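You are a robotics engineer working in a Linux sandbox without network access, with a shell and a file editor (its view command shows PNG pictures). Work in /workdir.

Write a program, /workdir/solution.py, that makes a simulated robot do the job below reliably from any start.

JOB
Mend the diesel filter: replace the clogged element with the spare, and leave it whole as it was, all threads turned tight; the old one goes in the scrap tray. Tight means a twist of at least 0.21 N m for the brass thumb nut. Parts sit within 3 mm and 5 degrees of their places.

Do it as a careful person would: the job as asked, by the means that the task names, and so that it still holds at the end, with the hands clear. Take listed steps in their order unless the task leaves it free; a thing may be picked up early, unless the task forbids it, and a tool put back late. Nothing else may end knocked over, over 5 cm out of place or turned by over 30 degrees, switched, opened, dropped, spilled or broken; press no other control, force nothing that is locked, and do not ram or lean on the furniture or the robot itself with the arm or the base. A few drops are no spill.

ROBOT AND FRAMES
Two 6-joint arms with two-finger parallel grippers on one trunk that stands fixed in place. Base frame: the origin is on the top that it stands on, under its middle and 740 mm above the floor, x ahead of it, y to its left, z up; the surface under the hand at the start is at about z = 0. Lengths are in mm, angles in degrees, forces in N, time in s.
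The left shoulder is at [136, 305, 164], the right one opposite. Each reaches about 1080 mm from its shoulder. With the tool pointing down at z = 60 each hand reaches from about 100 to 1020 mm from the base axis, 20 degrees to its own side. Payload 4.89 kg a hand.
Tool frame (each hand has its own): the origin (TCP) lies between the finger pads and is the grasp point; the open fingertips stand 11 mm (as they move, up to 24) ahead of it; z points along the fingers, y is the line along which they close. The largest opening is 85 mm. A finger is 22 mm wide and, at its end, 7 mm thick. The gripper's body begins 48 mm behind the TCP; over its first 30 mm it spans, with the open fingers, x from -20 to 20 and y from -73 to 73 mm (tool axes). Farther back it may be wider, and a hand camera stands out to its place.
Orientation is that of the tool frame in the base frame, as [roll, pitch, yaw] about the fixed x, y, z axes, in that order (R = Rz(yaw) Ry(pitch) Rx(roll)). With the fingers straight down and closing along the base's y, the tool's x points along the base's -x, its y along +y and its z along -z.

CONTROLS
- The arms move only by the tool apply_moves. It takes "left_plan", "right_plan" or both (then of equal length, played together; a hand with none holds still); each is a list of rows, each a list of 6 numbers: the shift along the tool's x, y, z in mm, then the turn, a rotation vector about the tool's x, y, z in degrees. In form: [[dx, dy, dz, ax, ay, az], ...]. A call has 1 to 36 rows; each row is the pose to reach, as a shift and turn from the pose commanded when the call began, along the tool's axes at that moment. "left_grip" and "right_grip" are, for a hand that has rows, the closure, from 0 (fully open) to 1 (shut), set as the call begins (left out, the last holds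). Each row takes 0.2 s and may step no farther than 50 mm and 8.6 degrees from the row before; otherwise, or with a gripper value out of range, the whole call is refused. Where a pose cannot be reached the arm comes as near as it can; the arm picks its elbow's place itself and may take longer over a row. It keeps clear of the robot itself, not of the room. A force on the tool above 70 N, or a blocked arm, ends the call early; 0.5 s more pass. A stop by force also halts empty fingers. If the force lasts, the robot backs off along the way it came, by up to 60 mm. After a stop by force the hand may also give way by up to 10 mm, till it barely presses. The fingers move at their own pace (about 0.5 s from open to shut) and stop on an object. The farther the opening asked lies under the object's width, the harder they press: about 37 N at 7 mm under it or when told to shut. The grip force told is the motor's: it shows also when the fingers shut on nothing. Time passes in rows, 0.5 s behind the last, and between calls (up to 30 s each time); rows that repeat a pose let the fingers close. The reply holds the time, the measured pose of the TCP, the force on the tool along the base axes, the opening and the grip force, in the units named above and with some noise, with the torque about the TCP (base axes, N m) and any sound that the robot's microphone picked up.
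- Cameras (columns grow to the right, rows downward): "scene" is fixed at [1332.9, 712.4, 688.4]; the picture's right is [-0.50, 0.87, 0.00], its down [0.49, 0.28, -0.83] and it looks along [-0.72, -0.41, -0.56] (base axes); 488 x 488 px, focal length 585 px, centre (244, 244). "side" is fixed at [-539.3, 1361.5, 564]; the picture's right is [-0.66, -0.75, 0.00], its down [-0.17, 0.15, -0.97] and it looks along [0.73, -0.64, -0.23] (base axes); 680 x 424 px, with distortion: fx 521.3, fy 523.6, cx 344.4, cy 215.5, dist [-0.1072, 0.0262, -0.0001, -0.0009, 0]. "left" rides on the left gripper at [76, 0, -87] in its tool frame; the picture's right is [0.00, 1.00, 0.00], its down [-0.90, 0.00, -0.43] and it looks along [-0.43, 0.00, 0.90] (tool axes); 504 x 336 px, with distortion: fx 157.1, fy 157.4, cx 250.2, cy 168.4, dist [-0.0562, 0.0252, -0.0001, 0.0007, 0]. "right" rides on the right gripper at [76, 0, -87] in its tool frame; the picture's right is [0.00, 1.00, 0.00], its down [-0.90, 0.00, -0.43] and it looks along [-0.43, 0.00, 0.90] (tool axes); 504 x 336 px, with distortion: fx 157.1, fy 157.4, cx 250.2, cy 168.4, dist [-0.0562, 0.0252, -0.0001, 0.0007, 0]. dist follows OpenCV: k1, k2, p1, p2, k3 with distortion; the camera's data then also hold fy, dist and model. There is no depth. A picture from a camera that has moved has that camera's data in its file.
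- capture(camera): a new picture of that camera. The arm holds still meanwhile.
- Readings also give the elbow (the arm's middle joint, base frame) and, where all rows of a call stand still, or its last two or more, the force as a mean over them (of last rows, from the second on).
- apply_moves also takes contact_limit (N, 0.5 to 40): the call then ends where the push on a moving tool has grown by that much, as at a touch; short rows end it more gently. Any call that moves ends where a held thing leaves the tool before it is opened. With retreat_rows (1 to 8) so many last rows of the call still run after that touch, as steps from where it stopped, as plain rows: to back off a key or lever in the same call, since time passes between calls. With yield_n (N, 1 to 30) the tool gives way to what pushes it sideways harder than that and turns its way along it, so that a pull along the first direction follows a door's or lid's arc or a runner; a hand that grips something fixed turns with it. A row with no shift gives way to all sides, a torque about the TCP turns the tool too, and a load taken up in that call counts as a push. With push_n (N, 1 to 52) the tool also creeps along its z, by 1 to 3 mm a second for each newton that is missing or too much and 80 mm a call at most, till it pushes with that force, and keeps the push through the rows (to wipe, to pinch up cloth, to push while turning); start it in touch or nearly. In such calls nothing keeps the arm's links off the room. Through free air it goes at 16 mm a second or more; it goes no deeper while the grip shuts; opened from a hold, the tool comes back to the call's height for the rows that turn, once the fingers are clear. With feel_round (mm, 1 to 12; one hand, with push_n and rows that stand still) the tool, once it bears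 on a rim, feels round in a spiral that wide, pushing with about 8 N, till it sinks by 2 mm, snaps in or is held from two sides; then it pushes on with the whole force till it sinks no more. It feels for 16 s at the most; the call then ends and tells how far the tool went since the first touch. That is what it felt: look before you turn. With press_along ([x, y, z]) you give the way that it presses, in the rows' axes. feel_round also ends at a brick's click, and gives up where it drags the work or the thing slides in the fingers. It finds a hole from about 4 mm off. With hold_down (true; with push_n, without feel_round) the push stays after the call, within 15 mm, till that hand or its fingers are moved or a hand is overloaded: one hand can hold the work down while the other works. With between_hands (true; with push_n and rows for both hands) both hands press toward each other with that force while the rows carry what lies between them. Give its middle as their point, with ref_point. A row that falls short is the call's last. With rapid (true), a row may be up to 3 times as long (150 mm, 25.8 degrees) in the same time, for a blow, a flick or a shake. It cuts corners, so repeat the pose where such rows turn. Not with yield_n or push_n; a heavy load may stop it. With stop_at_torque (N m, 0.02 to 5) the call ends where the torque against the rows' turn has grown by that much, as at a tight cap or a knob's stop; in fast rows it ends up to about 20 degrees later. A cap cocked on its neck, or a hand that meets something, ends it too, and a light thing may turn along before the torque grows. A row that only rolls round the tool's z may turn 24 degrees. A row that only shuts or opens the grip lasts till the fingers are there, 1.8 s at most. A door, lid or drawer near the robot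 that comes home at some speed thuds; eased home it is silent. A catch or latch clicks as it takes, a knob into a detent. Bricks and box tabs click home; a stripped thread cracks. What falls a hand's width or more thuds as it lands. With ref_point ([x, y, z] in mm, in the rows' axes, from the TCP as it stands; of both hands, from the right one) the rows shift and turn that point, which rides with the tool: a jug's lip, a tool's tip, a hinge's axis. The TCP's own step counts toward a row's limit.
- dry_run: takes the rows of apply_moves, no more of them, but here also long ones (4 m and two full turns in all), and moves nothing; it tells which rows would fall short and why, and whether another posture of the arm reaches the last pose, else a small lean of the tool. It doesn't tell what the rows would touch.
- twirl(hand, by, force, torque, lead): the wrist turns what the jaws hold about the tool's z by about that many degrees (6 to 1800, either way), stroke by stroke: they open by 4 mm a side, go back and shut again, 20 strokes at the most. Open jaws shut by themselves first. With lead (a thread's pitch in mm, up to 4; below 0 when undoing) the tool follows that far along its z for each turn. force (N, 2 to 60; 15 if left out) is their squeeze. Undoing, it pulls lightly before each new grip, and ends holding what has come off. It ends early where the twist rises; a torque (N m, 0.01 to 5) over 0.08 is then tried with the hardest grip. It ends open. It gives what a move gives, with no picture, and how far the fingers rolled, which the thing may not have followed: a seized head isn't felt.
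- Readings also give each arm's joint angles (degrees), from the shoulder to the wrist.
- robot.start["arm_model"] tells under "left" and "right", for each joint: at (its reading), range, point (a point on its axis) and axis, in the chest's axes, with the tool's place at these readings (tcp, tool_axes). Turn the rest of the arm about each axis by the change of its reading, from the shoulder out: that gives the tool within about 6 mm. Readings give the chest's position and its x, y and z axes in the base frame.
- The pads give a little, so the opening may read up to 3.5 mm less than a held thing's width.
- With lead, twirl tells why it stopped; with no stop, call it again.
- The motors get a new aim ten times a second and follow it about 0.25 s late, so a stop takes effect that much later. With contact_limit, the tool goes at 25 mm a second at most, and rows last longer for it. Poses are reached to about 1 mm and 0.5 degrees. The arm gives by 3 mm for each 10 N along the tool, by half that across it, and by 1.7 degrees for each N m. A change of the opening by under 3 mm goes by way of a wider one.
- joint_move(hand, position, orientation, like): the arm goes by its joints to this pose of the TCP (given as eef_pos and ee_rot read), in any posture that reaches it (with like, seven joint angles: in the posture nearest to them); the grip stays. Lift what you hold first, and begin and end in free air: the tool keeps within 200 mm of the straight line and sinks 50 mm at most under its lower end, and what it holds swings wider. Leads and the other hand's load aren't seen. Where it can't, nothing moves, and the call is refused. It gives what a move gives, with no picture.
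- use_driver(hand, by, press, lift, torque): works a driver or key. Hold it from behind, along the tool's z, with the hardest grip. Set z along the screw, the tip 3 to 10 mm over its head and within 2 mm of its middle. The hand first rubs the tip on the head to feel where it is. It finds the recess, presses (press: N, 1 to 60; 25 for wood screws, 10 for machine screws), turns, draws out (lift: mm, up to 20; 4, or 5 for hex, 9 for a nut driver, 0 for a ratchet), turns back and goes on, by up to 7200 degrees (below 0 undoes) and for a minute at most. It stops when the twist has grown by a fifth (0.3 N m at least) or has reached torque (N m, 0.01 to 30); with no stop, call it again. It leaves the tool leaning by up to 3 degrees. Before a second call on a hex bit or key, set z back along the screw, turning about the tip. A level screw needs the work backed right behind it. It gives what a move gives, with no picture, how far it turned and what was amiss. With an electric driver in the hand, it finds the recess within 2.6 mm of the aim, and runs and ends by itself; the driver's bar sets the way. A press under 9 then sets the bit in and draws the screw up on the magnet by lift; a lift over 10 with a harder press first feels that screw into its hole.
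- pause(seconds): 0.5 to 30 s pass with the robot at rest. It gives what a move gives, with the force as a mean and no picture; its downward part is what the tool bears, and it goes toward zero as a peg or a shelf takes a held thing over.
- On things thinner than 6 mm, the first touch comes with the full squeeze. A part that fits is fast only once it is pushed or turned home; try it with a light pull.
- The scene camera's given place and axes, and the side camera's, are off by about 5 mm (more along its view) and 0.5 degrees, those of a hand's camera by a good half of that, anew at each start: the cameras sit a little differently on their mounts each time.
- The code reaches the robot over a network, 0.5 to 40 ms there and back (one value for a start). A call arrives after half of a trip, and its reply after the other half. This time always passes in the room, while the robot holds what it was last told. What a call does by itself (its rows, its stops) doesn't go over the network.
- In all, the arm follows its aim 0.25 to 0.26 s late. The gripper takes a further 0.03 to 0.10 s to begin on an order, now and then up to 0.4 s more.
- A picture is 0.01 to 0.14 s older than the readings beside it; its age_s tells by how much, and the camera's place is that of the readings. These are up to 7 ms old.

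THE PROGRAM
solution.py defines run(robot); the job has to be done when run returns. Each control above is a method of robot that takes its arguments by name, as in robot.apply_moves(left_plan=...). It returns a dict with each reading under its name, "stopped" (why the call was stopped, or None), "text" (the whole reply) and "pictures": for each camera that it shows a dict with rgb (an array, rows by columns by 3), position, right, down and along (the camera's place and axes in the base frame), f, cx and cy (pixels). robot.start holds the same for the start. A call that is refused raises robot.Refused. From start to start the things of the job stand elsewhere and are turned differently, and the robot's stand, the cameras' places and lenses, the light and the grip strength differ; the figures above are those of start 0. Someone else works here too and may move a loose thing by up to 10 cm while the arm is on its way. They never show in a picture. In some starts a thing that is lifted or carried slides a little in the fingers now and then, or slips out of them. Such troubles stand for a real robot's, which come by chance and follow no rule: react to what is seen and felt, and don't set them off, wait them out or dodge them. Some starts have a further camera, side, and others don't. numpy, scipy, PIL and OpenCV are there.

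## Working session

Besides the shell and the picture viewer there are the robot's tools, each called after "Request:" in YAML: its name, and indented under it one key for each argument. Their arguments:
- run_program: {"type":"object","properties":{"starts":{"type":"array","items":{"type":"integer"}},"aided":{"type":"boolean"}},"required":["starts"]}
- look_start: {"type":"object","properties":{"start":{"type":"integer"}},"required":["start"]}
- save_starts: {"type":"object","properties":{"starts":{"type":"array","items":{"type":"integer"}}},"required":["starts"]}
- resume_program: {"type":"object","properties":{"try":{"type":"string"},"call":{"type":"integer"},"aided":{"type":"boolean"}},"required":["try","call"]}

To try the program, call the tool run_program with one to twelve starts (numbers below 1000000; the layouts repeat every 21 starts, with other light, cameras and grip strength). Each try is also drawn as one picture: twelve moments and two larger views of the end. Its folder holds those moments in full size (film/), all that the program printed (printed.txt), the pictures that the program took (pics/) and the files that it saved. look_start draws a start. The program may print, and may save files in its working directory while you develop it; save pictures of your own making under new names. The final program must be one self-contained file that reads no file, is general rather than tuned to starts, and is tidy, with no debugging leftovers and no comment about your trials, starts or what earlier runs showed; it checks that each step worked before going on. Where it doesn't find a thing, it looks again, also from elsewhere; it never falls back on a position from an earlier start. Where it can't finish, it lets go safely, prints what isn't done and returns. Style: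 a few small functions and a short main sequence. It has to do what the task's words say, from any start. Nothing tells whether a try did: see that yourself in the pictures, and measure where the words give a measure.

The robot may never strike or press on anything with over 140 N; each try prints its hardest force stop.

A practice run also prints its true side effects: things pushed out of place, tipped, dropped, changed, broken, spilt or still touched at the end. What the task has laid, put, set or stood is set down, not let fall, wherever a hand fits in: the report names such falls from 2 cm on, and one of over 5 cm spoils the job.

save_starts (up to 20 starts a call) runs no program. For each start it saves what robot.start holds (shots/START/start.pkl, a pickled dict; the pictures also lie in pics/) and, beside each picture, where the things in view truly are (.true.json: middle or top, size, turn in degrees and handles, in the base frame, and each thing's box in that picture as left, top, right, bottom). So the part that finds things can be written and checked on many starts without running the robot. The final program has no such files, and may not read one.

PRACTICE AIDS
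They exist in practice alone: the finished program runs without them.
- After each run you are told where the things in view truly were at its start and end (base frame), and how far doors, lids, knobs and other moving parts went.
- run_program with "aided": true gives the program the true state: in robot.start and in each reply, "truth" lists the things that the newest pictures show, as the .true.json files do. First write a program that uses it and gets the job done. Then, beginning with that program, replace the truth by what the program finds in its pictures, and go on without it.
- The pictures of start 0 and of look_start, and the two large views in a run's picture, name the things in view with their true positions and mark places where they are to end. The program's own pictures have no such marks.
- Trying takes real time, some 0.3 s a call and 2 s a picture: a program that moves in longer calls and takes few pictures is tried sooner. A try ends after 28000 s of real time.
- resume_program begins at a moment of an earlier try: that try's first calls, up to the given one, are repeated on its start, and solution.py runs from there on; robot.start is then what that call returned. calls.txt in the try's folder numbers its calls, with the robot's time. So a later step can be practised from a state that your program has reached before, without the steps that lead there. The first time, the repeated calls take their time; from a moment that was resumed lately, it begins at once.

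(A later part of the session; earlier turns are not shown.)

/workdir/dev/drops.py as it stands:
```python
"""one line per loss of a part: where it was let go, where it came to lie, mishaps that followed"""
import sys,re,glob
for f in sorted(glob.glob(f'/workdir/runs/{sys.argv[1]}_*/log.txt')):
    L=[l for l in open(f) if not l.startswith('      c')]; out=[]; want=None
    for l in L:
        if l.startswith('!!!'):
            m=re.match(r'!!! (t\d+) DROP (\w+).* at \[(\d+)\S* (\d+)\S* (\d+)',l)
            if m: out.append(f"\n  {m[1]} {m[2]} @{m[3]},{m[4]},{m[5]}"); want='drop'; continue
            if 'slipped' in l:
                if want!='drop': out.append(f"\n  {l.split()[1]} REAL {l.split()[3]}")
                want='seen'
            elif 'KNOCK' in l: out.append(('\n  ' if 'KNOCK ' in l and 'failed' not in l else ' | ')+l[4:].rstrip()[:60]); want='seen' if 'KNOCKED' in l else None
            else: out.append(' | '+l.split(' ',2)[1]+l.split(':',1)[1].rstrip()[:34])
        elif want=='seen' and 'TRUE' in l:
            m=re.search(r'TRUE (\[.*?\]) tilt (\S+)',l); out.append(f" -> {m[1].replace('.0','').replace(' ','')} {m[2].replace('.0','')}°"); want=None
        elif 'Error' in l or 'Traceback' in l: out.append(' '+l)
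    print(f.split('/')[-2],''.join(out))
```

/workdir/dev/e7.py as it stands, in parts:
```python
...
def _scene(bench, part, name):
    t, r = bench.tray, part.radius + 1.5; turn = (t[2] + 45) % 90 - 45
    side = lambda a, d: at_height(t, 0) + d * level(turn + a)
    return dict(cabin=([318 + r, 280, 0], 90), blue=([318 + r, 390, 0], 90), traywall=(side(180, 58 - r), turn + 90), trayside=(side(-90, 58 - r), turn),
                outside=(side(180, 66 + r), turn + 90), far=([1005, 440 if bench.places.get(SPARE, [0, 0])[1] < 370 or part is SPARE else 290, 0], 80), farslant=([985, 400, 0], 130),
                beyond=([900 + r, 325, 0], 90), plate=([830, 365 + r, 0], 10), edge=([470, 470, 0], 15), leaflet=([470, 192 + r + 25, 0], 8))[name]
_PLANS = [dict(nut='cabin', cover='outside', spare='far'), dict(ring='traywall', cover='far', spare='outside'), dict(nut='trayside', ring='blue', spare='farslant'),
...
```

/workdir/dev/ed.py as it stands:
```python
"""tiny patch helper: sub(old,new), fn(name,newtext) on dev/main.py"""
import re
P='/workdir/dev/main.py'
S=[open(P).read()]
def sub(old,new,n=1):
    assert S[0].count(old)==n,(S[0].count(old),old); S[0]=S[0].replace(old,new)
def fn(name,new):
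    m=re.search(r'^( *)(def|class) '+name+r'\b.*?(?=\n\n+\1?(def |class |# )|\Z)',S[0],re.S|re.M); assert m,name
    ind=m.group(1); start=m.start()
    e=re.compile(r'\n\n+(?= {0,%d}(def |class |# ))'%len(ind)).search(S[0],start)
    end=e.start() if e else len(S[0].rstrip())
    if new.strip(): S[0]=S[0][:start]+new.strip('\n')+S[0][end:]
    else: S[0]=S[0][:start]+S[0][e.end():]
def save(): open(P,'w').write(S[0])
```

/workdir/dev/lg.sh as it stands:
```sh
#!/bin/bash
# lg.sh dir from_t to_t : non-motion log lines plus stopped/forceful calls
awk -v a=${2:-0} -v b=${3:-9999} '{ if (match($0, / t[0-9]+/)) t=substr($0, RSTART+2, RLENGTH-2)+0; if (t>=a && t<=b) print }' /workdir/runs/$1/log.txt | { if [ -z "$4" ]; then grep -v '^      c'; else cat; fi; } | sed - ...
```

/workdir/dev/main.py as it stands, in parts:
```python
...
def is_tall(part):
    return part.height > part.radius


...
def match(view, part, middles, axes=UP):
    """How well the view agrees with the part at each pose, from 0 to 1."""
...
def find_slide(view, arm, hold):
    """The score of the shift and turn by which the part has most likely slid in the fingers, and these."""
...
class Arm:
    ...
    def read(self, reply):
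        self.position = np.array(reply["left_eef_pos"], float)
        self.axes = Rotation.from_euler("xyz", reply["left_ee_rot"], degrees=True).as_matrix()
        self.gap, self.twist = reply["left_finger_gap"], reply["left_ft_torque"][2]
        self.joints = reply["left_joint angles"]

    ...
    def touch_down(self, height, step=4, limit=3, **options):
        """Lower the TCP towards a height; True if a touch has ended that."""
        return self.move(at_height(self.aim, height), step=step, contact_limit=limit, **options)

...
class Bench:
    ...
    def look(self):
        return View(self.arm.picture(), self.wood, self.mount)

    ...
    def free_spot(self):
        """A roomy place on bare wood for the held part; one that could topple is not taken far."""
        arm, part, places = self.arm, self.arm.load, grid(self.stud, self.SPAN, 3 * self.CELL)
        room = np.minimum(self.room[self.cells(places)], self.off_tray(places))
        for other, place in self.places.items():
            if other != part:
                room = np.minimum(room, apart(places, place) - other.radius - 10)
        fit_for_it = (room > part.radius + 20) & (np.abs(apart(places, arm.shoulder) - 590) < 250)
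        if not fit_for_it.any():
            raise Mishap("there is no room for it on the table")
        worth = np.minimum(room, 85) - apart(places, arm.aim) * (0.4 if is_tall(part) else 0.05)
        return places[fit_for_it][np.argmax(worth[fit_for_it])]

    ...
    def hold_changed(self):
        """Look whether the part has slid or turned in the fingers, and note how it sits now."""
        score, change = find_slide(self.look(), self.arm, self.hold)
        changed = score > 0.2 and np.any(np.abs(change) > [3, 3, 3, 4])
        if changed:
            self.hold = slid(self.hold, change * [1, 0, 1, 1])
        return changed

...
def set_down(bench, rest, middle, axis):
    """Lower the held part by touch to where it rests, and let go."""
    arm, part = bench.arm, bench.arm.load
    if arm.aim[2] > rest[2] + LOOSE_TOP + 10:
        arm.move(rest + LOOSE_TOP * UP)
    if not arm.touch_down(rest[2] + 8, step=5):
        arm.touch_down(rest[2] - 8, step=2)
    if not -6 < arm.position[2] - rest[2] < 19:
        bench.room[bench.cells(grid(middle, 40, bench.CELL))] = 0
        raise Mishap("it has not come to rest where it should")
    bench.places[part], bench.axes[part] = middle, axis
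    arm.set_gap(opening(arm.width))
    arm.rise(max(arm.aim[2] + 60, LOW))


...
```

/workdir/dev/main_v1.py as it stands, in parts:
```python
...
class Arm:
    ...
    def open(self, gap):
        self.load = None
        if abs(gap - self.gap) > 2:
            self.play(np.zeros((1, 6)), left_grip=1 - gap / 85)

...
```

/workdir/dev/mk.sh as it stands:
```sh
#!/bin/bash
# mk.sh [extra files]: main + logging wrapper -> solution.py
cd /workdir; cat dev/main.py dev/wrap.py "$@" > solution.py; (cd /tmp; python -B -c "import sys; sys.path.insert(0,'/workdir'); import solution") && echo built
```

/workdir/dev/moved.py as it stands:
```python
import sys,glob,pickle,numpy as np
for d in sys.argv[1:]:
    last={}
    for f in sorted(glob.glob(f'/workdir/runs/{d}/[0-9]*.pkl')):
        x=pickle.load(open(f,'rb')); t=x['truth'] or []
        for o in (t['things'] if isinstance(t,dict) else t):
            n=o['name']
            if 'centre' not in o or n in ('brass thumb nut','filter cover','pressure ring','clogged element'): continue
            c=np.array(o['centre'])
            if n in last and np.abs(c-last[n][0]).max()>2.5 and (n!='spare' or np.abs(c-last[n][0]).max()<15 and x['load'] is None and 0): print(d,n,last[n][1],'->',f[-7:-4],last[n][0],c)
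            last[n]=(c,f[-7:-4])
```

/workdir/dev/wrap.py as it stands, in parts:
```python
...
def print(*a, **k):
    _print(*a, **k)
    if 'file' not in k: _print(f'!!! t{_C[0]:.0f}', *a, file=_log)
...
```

Request:
run_program:
  starts: [66,89,69,98,85,63]
  aided: true

```text
start 66: the program ran to its end; ended at 975 s after 785 calls; force stops 0; side effects: diesel nut is still touched; picture: runs/022_start66/film.png
truly, at the start (base frame, mm): spare middle [947.0, 318.0, 32.0], turned 99.0 degrees; filter cover middle [830.0, 320.0, 76.0], turned -180.0 degrees; brass thumb nut middle [830.0, 320.0, 124.0], turned -180.0 degrees; scrap tray top [626.0, 345.0, 4.0], turned -5.0 degrees; model boat leaflet middle [469.0, -20.0, 133.0], turned -90.0 degrees; scrap tray middle [626.0, 345.0, 15.0], turned 175.0 degrees; fuse box leaflet middle [820.0, -81.0, 133.0], turned 0.0 degrees; cabin roof middle [322.0, -20.0, 21.0], turned -90.0 degrees; diesel filter leaflet middle [844.0, 132.0, 133.0], turned -180.0 degrees; roof rest middle [322.0, -20.0, 6.0], turned -90.0 degrees; large orange fuse middle [624.0, -265.0, 23.0], turned -90.0 degrees; blue cabin middle [290.0, 390.0, 17.0], turned -90.0 degrees; large blue fuse middle [624.0, -305.0, 23.0], turned -90.0 degrees
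truly, at the end (base frame, mm): spare middle [829.0, 320.0, 67.0], turned -106.0 degrees; filter cover middle [830.0, 320.0, 76.0], turned 148.0 degrees; brass thumb nut middle [334.0, 246.0, 53.0], turned 155.0 degrees; clogged element middle [622.0, 348.0, 36.0], turned -179.0 degrees; scrap tray top [622.0, 343.0, 4.0], turned -3.0 degrees; red cabin middle [290.0, 280.0, 21.0], turned -90.0 degrees; blue cabin middle [290.0, 390.0, 17.0], turned -90.0 degrees; cabin roof middle [322.0, -20.0, 21.0], turned -90.0 degrees; roof rest middle [322.0, -20.0, 6.0], turned -90.0 degrees; model boat leaflet middle [465.0, -20.0, 133.0], turned -89.0 degrees; model hull middle [205.0, -20.0, 26.0], turned -90.0 degrees; scrap tray middle [622.0, 343.0, 15.0], turned 177.0 degrees; fuse box leaflet middle [820.0, -81.0, 133.0], turned 0.0 degrees; diesel filter leaflet middle [844.0, 132.0, 133.0], turned -180.0 degrees; large orange fuse middle [624.0, -265.0, 23.0], turned -90.0 degrees; large blue fuse middle [624.0, -305.0, 23.0], turned -90.0 degrees
truly, parts that move: nutcracker lever turns from 0 (shut) to 76 (open) degrees: -0 at the start, -0 to -0 on the way, -0 at the end; candle drawer slides from 0 (shut) to 335 (open) mm: 0 at the start, 0 to 0 on the way, 0 at the end
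fit spare element: the fingers have met something on the way down
screw_down thumb nut: it has not come to rest where it should
screw_down thumb nut: it has not come to rest where it should
screw_down thumb nut: it has not come to rest where it should
screw_down thumb nut: it has not come to rest where it should
screw_down thumb nut: it has not come to rest where it should
screw_down thumb nut: it has not come to rest where it should
screw_down thumb nut: it has not come to rest where it should
screw_down thumb nut: it has not come to rest where it should
screw_down thumb nut: it has not come to rest where it should
screw_down thumb nut: it has not come to rest where it should
withdraw: it has not come to rest where it should
withdraw: it has not come to rest where it should
withdraw: it has not come to rest where it should
withdraw: it has not come to rest where it should
withdraw: it has not come to rest where it should
withdraw: it has not come to rest where it should
withdraw: it has not come to rest where it should
withdraw: it has not come to rest where it should
withdraw: it has not come to rest where it should
withdraw: it has not come to rest where it should
Not done: screw down thumb nut

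start 89: the program ran to its end; ended at 773 s after 621 calls; force stops 0; side effects: none; picture: runs/022_start89/film.png
truly, at the start (base frame, mm): spare middle [992.0, 305.0, 32.0], turned 166.0 degrees; filter cover middle [830.0, 320.0, 76.0], turned -180.0 degrees; brass thumb nut middle [830.0, 320.0, 124.0], turned -180.0 degrees; scrap tray top [633.0, 409.0, 4.0], turned -6.0 degrees; model boat leaflet middle [469.0, -20.0, 133.0], turned -90.0 degrees; fuse box leaflet middle [820.0, -81.0, 133.0], turned 0.0 degrees; scrap tray middle [633.0, 409.0, 15.0], turned 174.0 degrees; blue cabin middle [290.0, 390.0, 17.0], turned -90.0 degrees; large orange fuse middle [624.0, -265.0, 23.0], turned -90.0 degrees; cabin roof middle [322.0, -20.0, 21.0], turned -90.0 degrees; large blue fuse middle [624.0, -305.0, 23.0], turned -90.0 degrees; roof rest middle [322.0, -20.0, 6.0], turned -90.0 degrees; red cabin middle [290.0, 280.0, 21.0], turned -90.0 degrees; diesel filter leaflet middle [830.0, 143.0, 133.0], turned -180.0 degrees; fuse stand middle [598.0, -365.0, 9.0], turned 0.0 degrees
truly, at the end (base frame, mm): spare middle [830.0, 321.0, 67.0], turned 136.0 degrees; filter cover middle [830.0, 321.0, 76.0], turned 76.0 degrees; brass thumb nut middle [830.0, 320.0, 131.0], turned 99.0 degrees; clogged element middle [618.0, 406.0, 36.0], turned -178.0 degrees; scrap tray top [620.0, 408.0, 4.0], turned -4.0 degrees; model boat leaflet middle [469.0, -20.0, 133.0], turned -90.0 degrees; diesel filter leaflet middle [830.0, 143.0, 133.0], turned -180.0 degrees; fuse box leaflet middle [820.0, -81.0, 133.0], turned 0.0 degrees; large orange fuse middle [624.0, -265.0, 23.0], turned -90.0 degrees; scrap tray middle [620.0, 408.0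, 15.0], turned 176.0 degrees; cabin roof middle [322.0, -20.0, 21.0], turned -90.0 degrees; large blue fuse middle [624.0, -305.0, 23.0], turned -90.0 degrees; roof rest middle [322.0, -20.0, 6.0], turned -90.0 degrees; fuse stand middle [598.0, -365.0, 9.0], turned 0.0 degrees
truly, parts that move: nutcracker lever turns from 0 (shut) to 76 (open) degrees: -0 at the start, -0 to -0 on the way, -0 at the end; candle drawer slides from 0 (shut) to 335 (open) mm: 0 at the start, 0 to 0 on the way, 0 at the end
KNOCK failed: it has not come to rest where it should
KNOCK failed: it has not come to rest where it should

start 69: the program ran to its end; ended at 993 s after 795 calls; force stops 0; side effects: diesel nut is still touched; picture: runs/022_start69/film.png
truly, at the start (base frame, mm): spare middle [883.0, 428.0, 32.0], turned -113.0 degrees; filter cover middle [830.0, 320.0, 76.0], turned -180.0 degrees; brass thumb nut middle [830.0, 320.0, 124.0], turned -180.0 degrees; scrap tray top [653.0, 380.0, 4.0], turned -12.0 degrees; model boat leaflet middle [469.0, -20.0, 133.0], turned -90.0 degrees; cabin roof middle [322.0, -20.0, 21.0], turned -90.0 degrees; roof rest middle [322.0, -20.0, 6.0], turned -90.0 degrees; model hull middle [205.0, -20.0, 26.0], turned -90.0 degrees; red cabin middle [290.0, 280.0, 21.0], turned -90.0 degrees; scrap tray middle [653.0, 380.0, 15.0], turned 168.0 degrees; blue cabin middle [290.0, 390.0, 17.0], turned -90.0 degrees
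truly, at the end (base frame, mm): spare middle [830.0, 320.0, 67.0], turned -4.0 degrees; filter cover middle [830.0, 320.0, 76.0], turned -180.0 degrees; brass thumb nut middle [622.0, 248.0, 50.0], turned 89.0 degrees; clogged element middle [647.0, 380.0, 36.0], turned 173.0 degrees; scrap tray top [653.0, 380.0, 4.0], turned -12.0 degrees; scrap tray middle [653.0, 380.0, 15.0], turned 168.0 degrees; diesel filter leaflet middle [841.0, 140.0, 133.0], turned 178.0 degrees; model boat leaflet middle [469.0, -20.0, 133.0], turned -90.0 degrees; cabin roof middle [322.0, -20.0, 21.0], turned -90.0 degrees; red cabin middle [290.0, 280.0, 21.0], turned -90.0 degrees; model hull middle [205.0, -20.0, 26.0], turned -90.0 degrees; blue cabin middle [290.0, 390.0, 17.0], turned -90.0 degrees; fuse box leaflet middle [820.0, -81.0, 133.0], turned 0.0 degrees
truly, parts that move: nutcracker lever turns from 0 (shut) to 76 (open) degrees: -0 at the start, -0 to -0 on the way, -0 at the end
screw_down thumb nut: it has not come to rest where it should
screw_down thumb nut: it has not come to rest where it should
screw_down thumb nut: it has not come to rest where it should
screw_down thumb nut: it has not come to rest where it should
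screw_down thumb nut: it has not come to rest where it should
screw_down thumb nut: it has not come to rest where it should
screw_down thumb nut: it has not come to rest where it should
screw_down thumb nut: it has not come to rest where it should
screw_down thumb nut: it has not come to rest where it should
screw_down thumb nut: it has not come to rest where it should
withdraw: it has not come to rest where it should
withdraw: it has not come to rest where it should
withdraw: it has not come to rest where it should
withdraw: it has not come to rest where it should
withdraw: it has not come to rest where it should
withdraw: it has not come to rest where it should
withdraw: it has not come to rest where it should
withdraw: there is no room for it on the table
withdraw: there is no room for it on the table
withdraw: there is no room for it on the table
Not done: screw down thumb nut

start 98: the program ran to its end; ended at 753 s after 593 calls; force stops 0; side effects: none; picture: runs/022_start98/film.png
truly, at the start (base frame, mm): spare middle [894.0, 406.0, 32.0], turned 158.0 degrees; filter cover middle [830.0, 320.0, 76.0], turned -180.0 degrees; brass thumb nut middle [830.0, 320.0, 124.0], turned -180.0 degrees; scrap tray top [671.0, 380.0, 4.0], turned -7.0 degrees; model boat leaflet middle [469.0, -20.0, 133.0], turned -90.0 degrees; fuse box leaflet middle [820.0, -81.0, 133.0], turned 0.0 degrees; cabin roof middle [322.0, -20.0, 21.0], turned -90.0 degrees; large orange fuse middle [624.0, -265.0, 23.0], turned -90.0 degrees; roof rest middle [322.0, -20.0, 6.0], turned -90.0 degrees; diesel filter leaflet middle [851.0, 139.0, 133.0], turned 178.0 degrees; large blue fuse middle [624.0, -305.0, 23.0], turned -90.0 degrees; blue cabin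 middle [290.0, 390.0, 17.0], turned -90.0 degrees; scrap tray middle [671.0, 380.0, 15.0], turned 173.0 degrees; red cabin middle [290.0, 280.0, 21.0], turned -90.0 degrees
truly, at the end (base frame, mm): spare middle [831.0, 320.0, 67.0], turned 151.0 degrees; filter cover middle [830.0, 319.0, 76.0], turned 126.0 degrees; brass thumb nut middle [830.0, 320.0, 131.0], turned 103.0 degrees; clogged element middle [675.0, 377.0, 36.0], turned 180.0 degrees; scrap tray top [671.0, 379.0, 4.0], turned -6.0 degrees; model boat leaflet middle [469.0, -20.0, 133.0], turned -90.0 degrees; diesel filter leaflet middle [851.0, 139.0, 133.0], turned 178.0 degrees; scrap tray middle [671.0, 379.0, 15.0], turned 174.0 degrees; fuse box leaflet middle [820.0, -81.0, 133.0], turned 0.0 degrees; cabin roof middle [322.0, -20.0, 21.0], turned -90.0 degrees; large orange fuse middle [624.0, -265.0, 23.0], turned -90.0 degrees; roof rest middle [322.0, -20.0, 6.0], turned -90.0 degrees; large blue fuse middle [624.0, -305.0, 23.0], turned -90.0 degrees
truly, parts that move: nutcracker lever turns from 0 (shut) to 76 (open) degrees: -0 at the start, -0 to -0 on the way, -0 at the end
KNOCK failed: it has not come to rest where it should

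start 85: the program ran to its end; ended at 971 s after 761 calls; force stops 0; side effects: none; picture: runs/022_start85/film.png
truly, at the start (base frame, mm): spare middle [769.0, 415.0, 32.0], turned -41.0 degrees; filter cover middle [830.0, 320.0, 76.0], turned -180.0 degrees; brass thumb nut middle [830.0, 320.0, 124.0], turned -180.0 degrees; scrap tray top [639.0, 328.0, 4.0], turned -16.0 degrees; model boat leaflet middle [469.0, -20.0, 133.0], turned -90.0 degrees; cabin roof middle [322.0, -20.0, 21.0], turned -90.0 degrees; blue cabin middle [290.0, 390.0, 17.0], turned -90.0 degrees; roof rest middle [322.0, -20.0, 6.0], turned -90.0 degrees; model hull middle [205.0, -20.0, 26.0], turned -90.0 degrees; scrap tray middle [639.0, 328.0, 15.0], turned 164.0 degrees
truly, at the end (base frame, mm): spare middle [829.0, 320.0, 67.0], turned -41.0 degrees; filter cover middle [830.0, 320.0, 76.0], turned 104.0 degrees; brass thumb nut middle [830.0, 320.0, 131.0], turned -63.0 degrees; clogged element middle [634.0, 329.0, 36.0], turned -180.0 degrees; scrap tray top [639.0, 328.0, 4.0], turned -16.0 degrees; diesel filter leaflet middle [848.0, 134.0, 133.0], turned -180.0 degrees; model boat leaflet middle [469.0, -21.0, 133.0], turned -90.0 degrees; scrap tray middle [639.0, 328.0, 15.0], turned 164.0 degrees; cabin roof middle [322.0, -20.0, 21.0], turned -90.0 degrees; roof rest middle [322.0, -20.0, 6.0], turned -90.0 degrees; model hull middle [205.0, -20.0, 26.0], turned -90.0 degrees
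truly, parts that move: nutcracker lever turns from 0 (shut) to 76 (open) degrees: -0 at the start, -0 to -0 on the way, -0 at the end; candle drawer slides from 0 (shut) to 335 (open) mm: 0 at the start, 0 to 0 on the way, 0 at the end

start 63: the program ran to its end; ended at 1037 s after 863 calls; force stops 0; side effects: diesel nut is still touched; picture: runs/022_start63/film.png
truly, at the start (base frame, mm): spare middle [940.0, 355.0, 32.0], turned 54.0 degrees; filter cover middle [830.0, 320.0, 76.0], turned -180.0 degrees; brass thumb nut middle [830.0, 320.0, 124.0], turned -180.0 degrees; scrap tray top [694.0, 372.0, 4.0], turned -7.0 degrees; model boat leaflet middle [469.0, -20.0, 133.0], turned -90.0 degrees; fuse box leaflet middle [820.0, -81.0, 133.0], turned 0.0 degrees; cabin roof middle [322.0, -20.0, 21.0], turned -90.0 degrees; diesel filter leaflet middle [831.0, 143.0, 133.0], turned 180.0 degrees; roof rest middle [322.0, -20.0, 6.0], turned -90.0 degrees; large orange fuse middle [624.0, -265.0, 23.0], turned -90.0 degrees; blue cabin middle [290.0, 390.0, 17.0], turned -90.0 degrees; scrap tray middle [694.0, 372.0, 15.0], turned 173.0 degrees; large blue fuse middle [624.0, -305.0, 23.0], turned -90.0 degrees; red cabin middle [290.0, 280.0, 21.0], turned -90.0 degrees
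truly, at the end (base frame, mm): spare middle [829.0, 319.0, 67.0], turned 141.0 degrees; filter cover middle [829.0, 320.0, 76.0], turned 179.0 degrees; brass thumb nut middle [342.0, 243.0, 45.0], turned -30.0 degrees; clogged element middle [692.0, 379.0, 36.0], turned 180.0 degrees; scrap tray top [694.0, 372.0, 4.0], turned -7.0 degrees; red cabin middle [290.0, 280.0, 21.0], turned -90.0 degrees; blue cabin middle [290.0, 390.0, 17.0], turned -90.0 degrees; model boat leaflet middle [469.0, -20.0, 133.0], turned -90.0 degrees; cabin roof middle [322.0, -20.0, 21.0], turned -90.0 degrees; roof rest middle [322.0, -20.0, 6.0], turned -90.0 degrees; model hull middle [205.0, -20.0, 26.0], turned -90.0 degrees; fuse box leaflet middle [820.0, -81.0, 133.0], turned 0.0 degrees; scrap tray middle [694.0, 372.0, 15.0], turned 173.0 degrees; diesel filter leaflet middle [831.0, 143.0, 133.0], turned 180.0 degrees; large orange fuse middle [624.0, -265.0, 23.0], turned -90.0 degrees; large blue fuse middle [624.0, -305.0, 23.0], turned -90.0 degrees
truly, parts that move: nutcracker lever turns from 0 (shut) to 76 (open) degrees: -0 at the start, -0 to -0 on the way, -0 at the end
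fit spare element: the fingers have met something on the way down
fit spare element: the fingers have met something on the way down
screw_down thumb nut: it has not come to rest where it should
screw_down thumb nut: it has not come to rest where it should
screw_down thumb nut: it has not come to rest where it should
screw_down thumb nut: it has not come to rest where it should
screw_down thumb nut: it has not come to rest where it should
screw_down thumb nut: it has not come to rest where it should
screw_down thumb nut: it has not come to rest where it should
screw_down thumb nut: it has not come to rest where it should
screw_down thumb nut: it has not come to rest where it should
screw_down thumb nut: it has not come to rest where it should
withdraw: it has not come to rest where it should
withdraw: it has not come to rest where it should
withdraw: it has not come to rest where it should
withdraw: it has not come to rest where it should
withdraw: it has not come to rest where it should
withdraw: it has not come to rest where it should
withdraw: it has not come to rest where it should
withdraw: it has not come to rest where it should
withdraw: it has not come to rest where it should
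withdraw: it has not come to rest where it should
Not done: screw down thumb nut
```

```bash
cd /workdir; python dev/drops.py 022 | cut -c1-260;  python dev/moved.py $(cd runs; ls -d 022_*)
```

```text
022_start63 
  t221 KNOCK spare element plate to [830.0 388.5 0.0] 10 | t288 KNOCKED -> [832,385,22] 90° | t324 the fingers have met something on | t341 the fingers have met something on
  t442 KNOCK pressure ring beyond to [918.6 325.0 0.0] 90 | t499 KNOCKED -> [983,328,16] 90°
  t703 KNOCK thumb nut outside to [609.1 383.7 0.0] 82 | t760 KNOCKED -> [595,385,16] 90° | t856 it has not come to rest where it  | t864 it has not come to rest where it  | t872 it has not come to rest where it  | t880 it has not come to rest where it  | t889
022_start66 
  t220 KNOCK spare element far to [1005.0 440.0 0.0] 80 | t300 KNOCKED -> [1013,438,22] 90° | t357 the fingers have met something on
  t488 KNOCK cover outside to [527.5 355.0 0.0] 84 | t543 KNOCKED -> [527,354,29] 90°
  t657 KNOCK thumb nut cabin to [335.2 280.0 0.0] 90 | t712 KNOCKED -> [344,280,16] 90° | t801 it has not come to rest where it  | t807 it has not come to rest where it  | t816 it has not come to rest where it  | t822 it has not come to rest where it  | t830 i
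022_start69 
  t236 KNOCK spare element farslant to [985.0 400.0 0.0] 130 | t302 KNOCKED -> [990,406,22] 90°
  t392 KNOCK pressure ring blue to [336.6 390.0 0.0] 90 | t450 KNOCKED -> [337,390,16] 90°
  t604 KNOCK thumb nut trayside to [644.2 342.3 0.0] -11 | t739 KNOCKED -> [642,339,20] 90° | t833 it has not come to rest where it  | t841 it has not come to rest where it  | t849 it has not come to rest where it  | t861 it has not come to rest where it  | t8
022_start85 
  t264 KNOCK pressure ring far to [1005.0 440.0 0.0] 80 | t327 KNOCKED -> [1006,440,16] 90°
  t480 KNOCK cover edge to [470.0 470.0 0.0] 15 | t535 KNOCKED -> [465,485,30] 90°
  t621 KNOCK thumb nut leaflet to [470.0 234.2 0.0] 8 | t741 KNOCKED -> [470,235,16] 90°
022_start89 
  t236 KNOCK spare element outside to [544.2 417.9 0.0] 84 | t296 KNOCK failed: it has not come to rest where it should | t305 KNOCKED -> [477,412,21] 90°
  t396 KNOCK pressure ring traywall to [594.0 413.1 0.0] 84 | t450 KNOCK failed: it has not come to rest where it should | t460 KNOCKED -> [561,281,16] 90°
  t565 KNOCK cover far to [1005.0 440.0 0.0] 80 | t618 KNOCKED -> [1002,438,29] 90°
022_start98 
  t224 KNOCK spare element beyond to [923.5 325.0 0.0] 90 | t281 KNOCK failed: it has not come to rest where it should | t294 KNOCKED -> [600,269,21] 90°
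  t376 KNOCK pressure ring outside to [586.3 384.9 0.0] 86 | t433 KNOCKED -> [587,385,16] 90°
  t545 KNOCK cover cabin to [348.5 280.0 0.0] 90 | t600 KNOCKED -> [365,284,29] 90°
022_start66 scrap tray 028 -> 029 [626. 345.  15.] [621. 346.  15.]
022_start66 scrap tray 046 -> 047 [621. 346.  15.] [615. 344.  15.]
022_start66 scrap tray 064 -> 065 [615. 344.  15.] [622. 343.  15.]
022_start66 model boat leaflet 133 -> 134 [469. -20. 133.] [465. -20. 133.]
022_start89 scrap tray 028 -> 029 [633. 409.  15.] [620. 408.  15.]
```

```bash
cd /workdir; t=$(grep "KNOCK thumb" runs/022_start66/log.txt | sed 's/!!! t\([0-9]*\).*/\1/'); dev/lg.sh 022_start66 $t $((t+230)) | grep -v "search" | cut -c1-140 | head -40
```

```text
80 t657 feel_top  -> 115.90
80 t657 feel_on_stud cover -> 35.90 TRUE [829, 320, 76] tilt 0
!!! t657 KNOCK thumb nut cabin to [335.2 280 0] 90
81 t662 spot thumb -> ([442.4 318.8 9.8] [-0 0 1]) TRUE [441, 319, 8] tilt 0
81 t662 best_heading thumb -> (0 -45)
82 t677 free_spot thumb -> [441.9 316.5]
82 t677 best_heading thumb -> (-75 45)
83 t692 spot thumb -> ([449.2 318.5 15.7] [-0.2 1 -0]) TRUE [449, 317, 16] tilt 90
83 t692 best_heading thumb -> (14.27 0)
84 t704 best_heading thumb -> (0 -40)
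!!! t712 KNOCKED
90 t730 propped_pose thumb -> (0.30 [344.4 283.1 19.2] [0 1 0]) TRUE [344, 280, 16] tilt 90
99 t757 propped_pose thumb -> (0.29 [344 282.7 18.3] [-0 1 -0]) TRUE [344, 280, 16] tilt 90
105 t774 propped_pose thumb -> (0.32 [344.1 283 18.8] [-0 1 0]) TRUE [344, 280, 16] tilt 90
105 t774 spot thumb -> ([343.9 283 15.7] [-0 1 -0]) TRUE [344, 280, 16] tilt 90
105 t774 best_heading thumb -> (2.41 -5)
106 t791 free_spot thumb -> [405.9 280.5]
106 t791 best_heading thumb -> (-30 0.00)
107 t793 find_slide thumb -> (0.39 [-7.8 1.2 4.3 0]) TRUE [408, 279, 37] tilt 90
107 t793 best_heading thumb -> (-30 0.00)
108 t795 find_slide thumb -> (0.32 [-8.3 0.6 7.9 -0]) TRUE [401, 283, 42] tilt 90
108 t795 best_heading thumb -> (-90 0.00)
109 t798 find_slide thumb -> (0.44 [0.2 0.3 8.2 0]) TRUE [406, 294, 50] tilt 90
!!! t801 screw_down thumb nut: it has not come to rest where it should
109 t801 free_spot thumb -> [417.9 328.5]
109 t801 best_heading thumb -> (-60 0.00)
110 t804 find_slide thumb -> (0.35 [0.8 0.5 -0.9 0]) TRUE [411, 339, 58] tilt 90
!!! t807 screw_down thumb nut: it has not come to rest where it should
110 t807 free_spot thumb -> [453.9 268.5]
110 t807 best_heading thumb -> (-30 0.00)
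111 t810 find_slide thumb -> (0.34 [-4.1 0.4 6.5 -0]) TRUE [442, 275, 59] tilt 90
111 t810 best_heading thumb -> (-30 0.00)
112 t811 find_slide thumb -> (0.33 [-2.2 0.3 3.5 0]) TRUE [439, 277, 65] tilt 90
112 t811 best_heading thumb -> (-30 0.00)
113 t813 find_slide thumb -> (0.33 [-0.2 0.2 0 -0]) TRUE [437, 278, 68] tilt 90
!!! t816 screw_down thumb nut: it has not come to rest where it should
113 t816 free_spot thumb -> [465.9 376.5]
113 t816 best_heading thumb -> (0 0.00)
114 t819 find_slide thumb -> (0.39 [0.9 0.4 -1.8 -0]) TRUE [446, 376, 69] tilt 90
!!! t822 screw_down thumb nut: it has not come to rest where it should
```

```bash
cd /workdir; dev/lg.sh 022_start66 220 600 | grep -v "search\|feel_top\|propped" | cut -c1-125
```

```text
26 t220 find_tray  -> (0.78 [623.6 345.8 84.5])
!!! t220 KNOCK spare element far to [1005 440 0] 80
27 t225 spot spare -> ([949 317.9 32] [-0 0 1]) TRUE [947, 318, 32] tilt 0
27 t225 best_heading spare -> (-75 45)
28 t239 free_spot spare -> [741.9 400.5]
28 t239 best_heading spare -> (-135 -45)
35 t273 spot spare -> ([748.4 395.5 22] [0.7 0.7 0]) TRUE [748, 395, 22] tilt 90
35 t273 best_heading spare -> (-44.20 30)
36 t288 best_heading spare -> (-10 25)
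!!! t300 KNOCKED
42 t314 spot spare -> ([1013 439 22] [0.2 1 0]) TRUE [1013, 438, 22] tilt 90
42 t314 best_heading spare -> (-10.98 25)
43 t331 free_spot spare -> [741.9 412.5]
43 t331 best_heading spare -> (45 0.00)
44 t334 find_slide spare -> (0.74 [0.3 0.2 -0.9 3.1]) TRUE [743, 413, 134] tilt 90
45 t346 spot spare -> ([739.2 408.2 22] [-0.7 0.7 -0]) TRUE [738, 408, 22] tilt 90
45 t346 best_heading spare -> (-45.13 45)
!!! t357 fit spare element: the fingers have met something on the way down
47 t364 spot spare -> ([739.1 408.2 22] [-0.7 0.7 -0]) TRUE [738, 408, 22] tilt 90
47 t364 best_heading spare -> (43.51 0)
48 t375 free_spot spare -> [741.9 412.5]
48 t375 best_heading spare -> (45 0.00)
49 t377 find_slide spare -> (0.67 [0.7 -0.1 -0.6 3.2]) TRUE [741, 413, 64] tilt 90
50 t385 spot spare -> ([742.5 412.1 22] [-0.7 0.7 -0]) TRUE [741, 412, 22] tilt 90
50 t385 best_heading spare -> (133.46 -35)
51 t401 free_spot spare -> [729.9 448.5]
51 t401 best_heading spare -> (0 55.00)
52 t407 find_slide spare -> (0.62 [0 -0.1 0.7 0.9]) TRUE [730, 449, 91] tilt 178
53 t418 spot spare -> ([731.2 449.6 32] [-0 0 1])
53 t418 best_heading spare -> (0 0)
54 t427 best_heading spare -> (0 -0.10)
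55 t430 find_slide spare -> (0.67 [0.1 -0.1 -0.7 -0.3]) TRUE [829, 322, 188] tilt 180
55 t436 enter spare -> 119.00
56 t451 feel_on_stud spare -> 34.50 TRUE [829, 320, 67] tilt 180
57 t456 spot pressure -> ([467.3 414.9 5.9] [-0 -0 1]) TRUE [467, 414, 6] tilt 0
57 t456 best_heading pressure -> (0 0)
58 t468 best_heading pressure -> (0 -0.10)
59 t473 find_slide pressure -> (0.42 [-0 0.1 -1.1 -0]) TRUE [829, 320, 162] tilt 0
59 t478 enter pressure -> 119.00
60 t488 feel_on_stud pressure -> 99.20 TRUE [829, 320, 105] tilt 0
!!! t488 KNOCK cover outside to [527.5 355 0] 84
61 t491 spot cover -> ([825.9 436.8 40] [0 -0 1]) TRUE [826, 436, 41] tilt 0
61 t491 best_heading cover -> (0 45)
62 t504 free_spot cover -> [813.9 436.5]
62 t504 best_heading cover -> (75 -45)
63 t522 spot cover -> ([811.4 436.9 29] [0.3 1 0]) TRUE [811, 437, 30] tilt 90
63 t522 best_heading cover -> (-14.74 0)
64 t531 best_heading cover -> (-5.50 -35)
!!! t543 KNOCKED
70 t560 spot cover -> ([527.9 353.8 29] [0.1 1 0]) TRUE [527, 354, 29] tilt 90
70 t560 best_heading cover -> (-3.42 0)
71 t573 free_spot cover -> [465.9 412.5]
71 t573 best_heading cover -> (-90 0.00)
72 t576 find_slide cover -> (0.52 [-0.1 1.1 3.9 -6]) TRUE [465, 414, 82] tilt 91
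72 t576 best_heading cover -> (-90 0.00)
73 t577 find_slide cover -> (0.50 [0.4 1 0.1 -2.9]) TRUE [465, 414, 82] tilt 91
74 t588 spot cover -> ([465.6 413.5 29] [1 0 0]) TRUE [465, 413, 29] tilt 90
74 t588 best_heading cover -> (0.55 -45)
```

```bash
cd /workdir; cat > dev/bumps.py <<'E'
"""calls that ended with a sizeable sideways force or a stop, away from the stud"""
import sys,re,glob,numpy as np
for f in sorted(glob.glob(f'/workdir/runs/{sys.argv[1]}*/log.txt')):
    for l in open(f):
        m=re.match(r' +c(\d+) t(\S+) n\d+ \[.*?\] (.*?) at \[(.*?)\] F\[(.*?)\] Tz \S+ gap (\S+) ?(.*)',l)
        if not m: continue
        p=np.array(m[4].split(),float); F=np.array(m[5].split(),float)
        if np.hypot(p[0]-830,p[1]-320)>12 and (np.linalg.norm(F[:2])>5 or abs(F[2])>12): print(f.split('/')[-2],'c'+m[1],'t'+m[2],m[3][:30],p.round().astype(int),F.round().astype(int),m[6],m[7][:15])
E
python dev/bumps.py 022 | head -30
```

```text
022_start63 c257 t357.9  [831 385  31] [0 6 2] 84.9/0.0  
022_start63 c258 t358.6  [832 385  30] [-1  7  2] 84.9/0.1  
022_start63 c259 t359.5 {'left_grip': 0.4} [832 385  31] [-1  7  3] 64.3/35.5  
022_start63 c260 t360.4  [830 385  41] [ 0  9 -5] 64.3/34.5  
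```

```bash
cd /workdir; python - <<'E'
import sys; sys.path.insert(0,'/workdir/dev')
from ed import *
sub('''    if not arm.touch_down(rest[2] + 8, step=5):
        arm.touch_down(rest[2] - 8, step=2)
    if not -6 < arm.position[2] - rest[2] < 19:
''','''    touched = arm.touch_down(rest[2] + 8, step=5) or arm.touch_down(rest[2] - 40, step=2)
    if not touched or arm.position[2] > rest[2] + 19:
''')
sub('''        """A roomy place on bare wood for the held part; one that could topple is not taken far."""''',
'''        """A roomy place on bare wood for the held part; one that hangs upright and could topple is not taken far."""''')
sub('''(0.4 if is_tall(part) else 0.05)''','''(0.4 if is_tall(part) and self.hold[1][2] < -0.9 else 0.05)''')
sub('''        score, change = find_slide(self.look(), self.arm, self.hold)
''','''        if abs(self.hold[1][1]) > 0.7:
            return False  # held by its ends, it is hidden by the fingers
        score, change = find_slide(self.look(), self.arm, self.hold)
''')
save()
E
awk 'length>120' dev/main.py
python - <<'E'
p='/workdir/dev/e7.py'; s=open(p).read()
import re
s=s.replace("part.radius + 1.5","part.radius + 3").replace("beyond=([900 + r","beyond=([908 + r")
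s=re.sub(r"_PLANS = .*?\]\n_NAMES","_PLANS = [dict(nut='cabin', spare='beyond'), dict(ring='traywall', nut='far'), dict(nut='trayside', spare='outside'), dict(), dict(), dict(nut='outside', cover='plate')]\n_NAMES",s,flags=re.S)
open(p,'w').write(s)
E
dev/mk.sh dev/e7.py
```

```text
        worth = np.minimum(room, 85) - apart(places, arm.aim) * (0.4 if is_tall(part) and self.hold[1][2] < -0.9 else 0.05)
built
```

Request:
run_program:
  starts: [87,110,90,84]
  aided: true

```text
start 87: the program ran to its end; ended at 835 s after 651 calls; force stops 0; side effects: none; picture: runs/023_start87/film.png
truly, at the start (base frame, mm): spare middle [947.0, 318.0, 32.0], turned 99.0 degrees; filter cover middle [830.0, 320.0, 76.0], turned -180.0 degrees; brass thumb nut middle [830.0, 320.0, 124.0], turned -180.0 degrees; scrap tray top [626.0, 345.0, 4.0], turned -5.0 degrees; model boat leaflet middle [469.0, -20.0, 133.0], turned -90.0 degrees; cabin roof middle [322.0, -20.0, 21.0], turned -90.0 degrees; roof rest middle [322.0, -20.0, 6.0], turned -90.0 degrees; model hull middle [205.0, -20.0, 26.0], turned -90.0 degrees
truly, at the end (base frame, mm): spare middle [829.0, 320.0, 67.0], turned 168.0 degrees; filter cover middle [829.0, 320.0, 76.0], turned 180.0 degrees; brass thumb nut middle [830.0, 320.0, 131.0], turned -158.0 degrees; clogged element middle [615.0, 342.0, 36.0], turned -178.0 degrees; scrap tray top [619.0, 342.0, 4.0], turned -4.0 degrees; model boat leaflet middle [469.0, -20.0, 133.0], turned -90.0 degrees; diesel filter leaflet middle [844.0, 132.0, 133.0], turned -180.0 degrees; cabin roof middle [322.0, -20.0, 21.0], turned -90.0 degrees; roof rest middle [322.0, -20.0, 6.0], turned -90.0 degrees; scrap tray middle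 [619.0, 342.0, 15.0], turned 176.0 degrees; model hull middle [205.0, -20.0, 26.0], turned -90.0 degrees
truly, parts that move: nutcracker lever turns from 0 (shut) to 76 (open) degrees: -0 at the start, -0 to -0 on the way, -0 at the end; kitchen scale tare button slides from 0 (shut) to 2 (open) mm: -0 at the start, -0 to -0 on the way, -0 at the end

start 110: the program ran to its end; ended at 953 s after 761 calls; force stops 0; side effects: none; picture: runs/023_start110/film.png
truly, at the start (base frame, mm): spare middle [992.0, 305.0, 32.0], turned 166.0 degrees; filter cover middle [830.0, 320.0, 76.0], turned -180.0 degrees; brass thumb nut middle [830.0, 320.0, 124.0], turned -180.0 degrees; scrap tray top [633.0, 409.0, 4.0], turned -6.0 degrees; model boat leaflet middle [469.0, -20.0, 133.0], turned -90.0 degrees; fuse box leaflet middle [820.0, -81.0, 133.0], turned 0.0 degrees; cabin roof middle [322.0, -20.0, 21.0], turned -90.0 degrees; diesel filter leaflet middle [830.0, 143.0, 133.0], turned -180.0 degrees; large orange fuse middle [624.0, -265.0, 23.0], turned -90.0 degrees; roof rest middle [322.0, -20.0, 6.0], turned -90.0 degrees; large blue fuse middle [624.0, -305.0, 23.0], turned -90.0 degrees; black relay middle [570.0, -320.0, 26.0], turned 0.0 degrees
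truly, at the end (base frame, mm): spare middle [830.0, 320.0, 67.0], turned -179.0 degrees; filter cover middle [830.0, 319.0, 76.0], turned -180.0 degrees; brass thumb nut middle [830.0, 320.0, 131.0], turned 119.0 degrees; clogged element middle [634.0, 406.0, 36.0], turned -179.0 degrees; scrap tray top [633.0, 409.0, 4.0], turned -6.0 degrees; model boat leaflet middle [469.0, -20.0, 133.0], turned -90.0 degrees; diesel filter leaflet middle [826.0, 133.0, 133.0], turned -178.0 degrees; fuse box leaflet middle [820.0, -84.0, 133.0], turned 0.0 degrees; scrap tray middle [633.0, 409.0, 15.0], turned 174.0 degrees; cabin roof middle [322.0, -20.0, 21.0], turned -90.0 degrees; large orange fuse middle [624.0, -265.0, 23.0], turned -90.0 degrees; roof rest middle [322.0, -20.0, 6.0], turned -90.0 degrees; large blue fuse middle [624.0, -305.0, 23.0], turned -90.0 degrees; black relay middle [570.0, -320.0, 26.0], turned 0.0 degrees
truly, parts that move: nutcracker lever turns from 0 (shut) to 76 (open) degrees: -0 at the start, -0 to -0 on the way, -0 at the end; candle drawer slides from 0 (shut) to 335 (open) mm: 0 at the start, 0 to 0 on the way, 0 at the end

start 90: the program ran to its end; ended at 971 s after 760 calls; force stops 0; side effects: none; picture: runs/023_start90/film.png
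truly, at the start (base frame, mm): spare middle [883.0, 428.0, 32.0], turned -113.0 degrees; filter cover middle [830.0, 320.0, 76.0], turned -180.0 degrees; brass thumb nut middle [830.0, 320.0, 124.0], turned -180.0 degrees; scrap tray top [653.0, 380.0, 4.0], turned -12.0 degrees; model boat leaflet middle [469.0, -20.0, 133.0], turned -90.0 degrees; blue cabin middle [290.0, 390.0, 17.0], turned -90.0 degrees; cabin roof middle [322.0, -20.0, 21.0], turned -90.0 degrees; red cabin middle [290.0, 280.0, 21.0], turned -90.0 degrees
truly, at the end (base frame, mm): spare middle [830.0, 320.0, 67.0], turned -70.0 degrees; filter cover middle [831.0, 320.0, 76.0], turned -180.0 degrees; brass thumb nut middle [830.0, 320.0, 131.0], turned -86.0 degrees; clogged element middle [652.0, 387.0, 36.0], turned -179.0 degrees; scrap tray top [653.0, 380.0, 4.0], turned -12.0 degrees; diesel filter leaflet middle [841.0, 140.0, 133.0], turned 178.0 degrees; model boat leaflet middle [469.0, -20.0, 133.0], turned -90.0 degrees; scrap tray middle [653.0, 380.0, 15.0], turned 168.0 degrees; cabin roof middle [322.0, -20.0, 21.0], turned -90.0 degrees
truly, parts that move: nutcracker lever turns from 0 (shut) to 76 (open) degrees: -0 at the start, -0 to -0 on the way, -0 at the end

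start 84: the program ran to its end; ended at 1036 s after 824 calls; force stops 0; side effects: none; picture: runs/023_start84/film.png
truly, at the start (base frame, mm): spare middle [940.0, 355.0, 32.0], turned 54.0 degrees; filter cover middle [830.0, 320.0, 76.0], turned -180.0 degrees; brass thumb nut middle [830.0, 320.0, 124.0], turned -180.0 degrees; scrap tray top [694.0, 372.0, 4.0], turned -7.0 degrees; model boat leaflet middle [469.0, -20.0, 133.0], turned -90.0 degrees; fuse box leaflet middle [820.0, -81.0, 133.0], turned 0.0 degrees; large orange fuse middle [624.0, -265.0, 23.0], turned -90.0 degrees; cabin roof middle [322.0, -20.0, 21.0], turned -90.0 degrees; large blue fuse middle [624.0, -305.0, 23.0], turned -90.0 degrees; roof rest middle [322.0, -20.0, 6.0], turned -90.0 degrees; black relay middle [570.0, -320.0, 26.0], turned 0.0 degrees; diesel filter leaflet middle [831.0, 143.0, 133.0], turned 180.0 degrees
truly, at the end (base frame, mm): spare middle [830.0, 320.0, 67.0], turned 55.0 degrees; pressure ring middle [830.0, 320.0, 105.0], turned -180.0 degrees; filter cover middle [836.0, 435.0, 41.0], turned 147.0 degrees; brass thumb nut middle [525.0, 303.0, 8.0], turned 96.0 degrees; clogged element middle [689.0, 373.0, 36.0], turned 180.0 degrees; scrap tray top [694.0, 372.0, 4.0], turned -7.0 degrees; model boat leaflet middle [469.0, -20.0, 133.0], turned -90.0 degrees; scrap tray middle [694.0, 372.0, 15.0], turned 173.0 degrees; diesel filter leaflet middle [831.0, 143.0, 133.0], turned 180.0 degrees; fuse box leaflet middle [820.0, -81.0, 133.0], turned 0.0 degrees; large orange fuse middle [624.0, -265.0, 23.0], turned -90.0 degrees; cabin roof middle [322.0, -20.0, 21.0], turned -90.0 degrees; large blue fuse middle [624.0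, -305.0, 23.0], turned -90.0 degrees; roof rest middle [322.0, -20.0, 6.0], turned -90.0 degrees; black relay middle [570.0, -320.0, 26.0], turned 0.0 degrees
truly, parts that move: nutcracker lever turns from 0 (shut) to 76 (open) degrees: -0 at the start, -0 to -0 on the way, -0 at the end
fit cover: it has met something short of the stud
fit cover: it slipped out of the fingers
fit cover: it slipped out of the fingers
fit cover: it has met something short of the stud
fit cover: it has met something short of the stud
fit cover: it has met something short of the stud
fit cover: it has met something short of the stud
fit cover: it has met something short of the stud
fit cover: it has met something short of the stud
fit cover: it has met something short of the stud
Not done: fit cover
Not done: screw down thumb nut
```

```bash
cd /workdir; python dev/drops.py 023 | cut -c1-200;  python dev/moved.py $(cd runs; ls -d 023_*); t=$(grep "KNOCK cover" runs/023_start84/log.txt | sed 's/!!! t\([0-9]*\).*/\1/'); dev/lg.sh 023_start84 $((t+40)) $((t+400)) | grep -v "search\|propped" | cut -c1-140 | head -60
```

```text
023_start110 
  t274 KNOCK pressure ring traywall to [592.6 413.3 0.0] 84 | t406 KNOCKED -> [594,414,20] 90°
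  t610 KNOCK thumb nut far to [1005.0 440.0 0.0] 80 | t731 KNOCKED -> [983,444,16] 90°
023_start84 
  t298 KNOCK cover plate to [830.0 397.0 0.0] 10 | t356 KNOCKED -> [830,399,30] 90° | t450 it has met something short of the
  t477 REAL cover: -> [837,443,41] 180°
  t652 REAL cover: -> [548,354,30] 90° | t727 it has met something short of the | t764 it has met something short of the | t804 it has met something short of the | t844 it has met something short of t
023_start87 
  t220 KNOCK spare element beyond to [933.0 325.0 0.0] 90 | t315 KNOCKED -> [960,326,22] 90°
  t515 KNOCK thumb nut cabin to [336.7 280.0 0.0] 90 | t574 KNOCKED -> [336,280,15] 90°
023_start90 
  t227 KNOCK spare element outside to [561.8 400.3 0.0] 78 | t304 KNOCKED -> [545,403,22] 90°
  t491 KNOCK thumb nut trayside to [643.1 343.7 0.0] -12 | t626 KNOCKED -> [643,344,19] 90°
023_start110 diesel filter leaflet 067 -> 068 [830. 143. 133.] [830.  88. 158.]
023_start110 diesel filter leaflet 068 -> 069 [830.  88. 158.] [830.  69. 162.]
023_start110 fuse box leaflet 068 -> 069 [820. -81. 133.] [820. -87. 135.]
023_start110 diesel filter leaflet 069 -> 070 [830.  69. 162.] [830.  73. 162.]
023_start110 diesel filter leaflet 070 -> 071 [830.  73. 162.] [826. 133. 133.]
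023_start87 scrap tray 030 -> 031 [626. 345.  15.] [619. 342.  15.]
38 t342 best_heading cover -> (-80 0)
!!! t356 KNOCKED
44 t372 spot cover -> ([830.2 398.9 29] [1 0.2 0]) TRUE [830, 399, 30] tilt 90
44 t372 best_heading cover -> (-79.39 0)
45 t382 free_spot cover -> [525.6 412.1]
45 t382 best_heading cover -> (15 0.00)
46 t396 spot cover -> ([519 412.7 29] [-0.3 1 0]) TRUE [519, 412, 30] tilt 90
46 t396 best_heading cover -> (-74.80 45)
47 t411 free_spot cover -> [501.6 412.1]
47 t411 best_heading cover -> (0 -45.20)
48 t416 find_slide cover -> (0.58 [-0.4 -0.5 -2.3 -8.3]) TRUE [502, 412, 71] tilt 180
48 t416 best_heading cover -> (0 -53.48)
49 t417 find_slide cover -> (0.56 [-0.4 -0.4 1 1.4]) TRUE [497, 412, 72] tilt 171
49 t430 feel_top  -> 80.90
50 t433 spot cover -> ([491 413 40] [0 -0 1])
50 t433 best_heading cover -> (0 0)
51 t443 best_heading cover -> (0 -0.20)
52 t447 find_slide cover -> (0.48 [0 -0.1 0.9 1.9]) TRUE [825, 320, 195] tilt 180
!!! t450 fit cover: it has met something short of the stud
52 t450 free_spot cover -> [837.6 436.1]
52 t450 best_heading cover -> (-30 -0.20)
53 t452 find_slide cover -> (0.63 [0.7 -0.8 -0.9 1.4]) TRUE [835, 438, 196] tilt 180
54 t464 spot cover -> ([835.8 436.1 40] [0 -0 1]) TRUE [835, 437, 41] tilt 180
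54 t464 best_heading cover -> (-30 0)
55 t475 best_heading cover -> (-30 0.10)
!!! t477 fit cover: it slipped out of the fingers
79 t549 spot cover -> ([837.5 442.9 40] [0 -0 1]) TRUE [837, 443, 41] tilt 180
79 t549 best_heading cover -> (30 0)
80 t565 free_spot cover -> [837.6 436.1]
80 t565 best_heading cover -> (30 0.10)
81 t567 find_slide cover -> (0.47 [0.3 -0 -1.7 0.8]) TRUE [837, 436, 62] tilt 180
81 t578 feel_top  -> None
82 t581 spot cover -> ([838.8 434.7 40] [-0 0 -1]) TRUE [838, 435, 41] tilt 180
82 t581 best_heading cover -> (0 50)
83 t592 free_spot cover -> [525.6 412.1]
83 t592 best_heading cover -> (-45 -40.00)
84 t597 find_slide cover -> (0.72 [0.6 -0.1 -2.2 -1.1]) TRUE [525, 413, 165] tilt 90
85 t611 spot cover -> ([518.1 405.8 29] [-0.7 0.7 -0]) TRUE [518, 405, 29] tilt 90
85 t611 best_heading cover -> (-45.41 40)
86 t626 free_spot cover -> [501.6 412.1]
86 t626 best_heading cover -> (0 -50.00)
87 t631 find_slide cover -> (0.73 [1.4 -0.2 -1.1 -1.2]) TRUE [501, 412, 74] tilt 1
88 t641 spot cover -> ([501.6 412 40] [0 -0 1]) TRUE [502, 412, 41] tilt 0
88 t641 best_heading cover -> (30 0)
89 t651 best_heading cover -> (30 0.00)
!!! t652 fit cover: it slipped out of the fingers
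95 t668 spot cover -> ([547.2 353.7 29] [-0.6 0.8 0]) TRUE [548, 354, 30] tilt 90
95 t668 best_heading cover -> (-50.84 45)
96 t687 free_spot cover -> [501.6 412.1]
96 t687 best_heading cover -> (0 -45.20)
97 t691 find_slide cover -> (0.64 [-2.7 -0.2 2.8 14.3]) TRUE [502, 412, 69] tilt 180
97 t691 best_heading cover -> (0 -30.89)
98 t692 find_slide cover -> (0.66 [-0 0.1 -0.5 0.3]) TRUE [508, 412, 69] tilt 166
```

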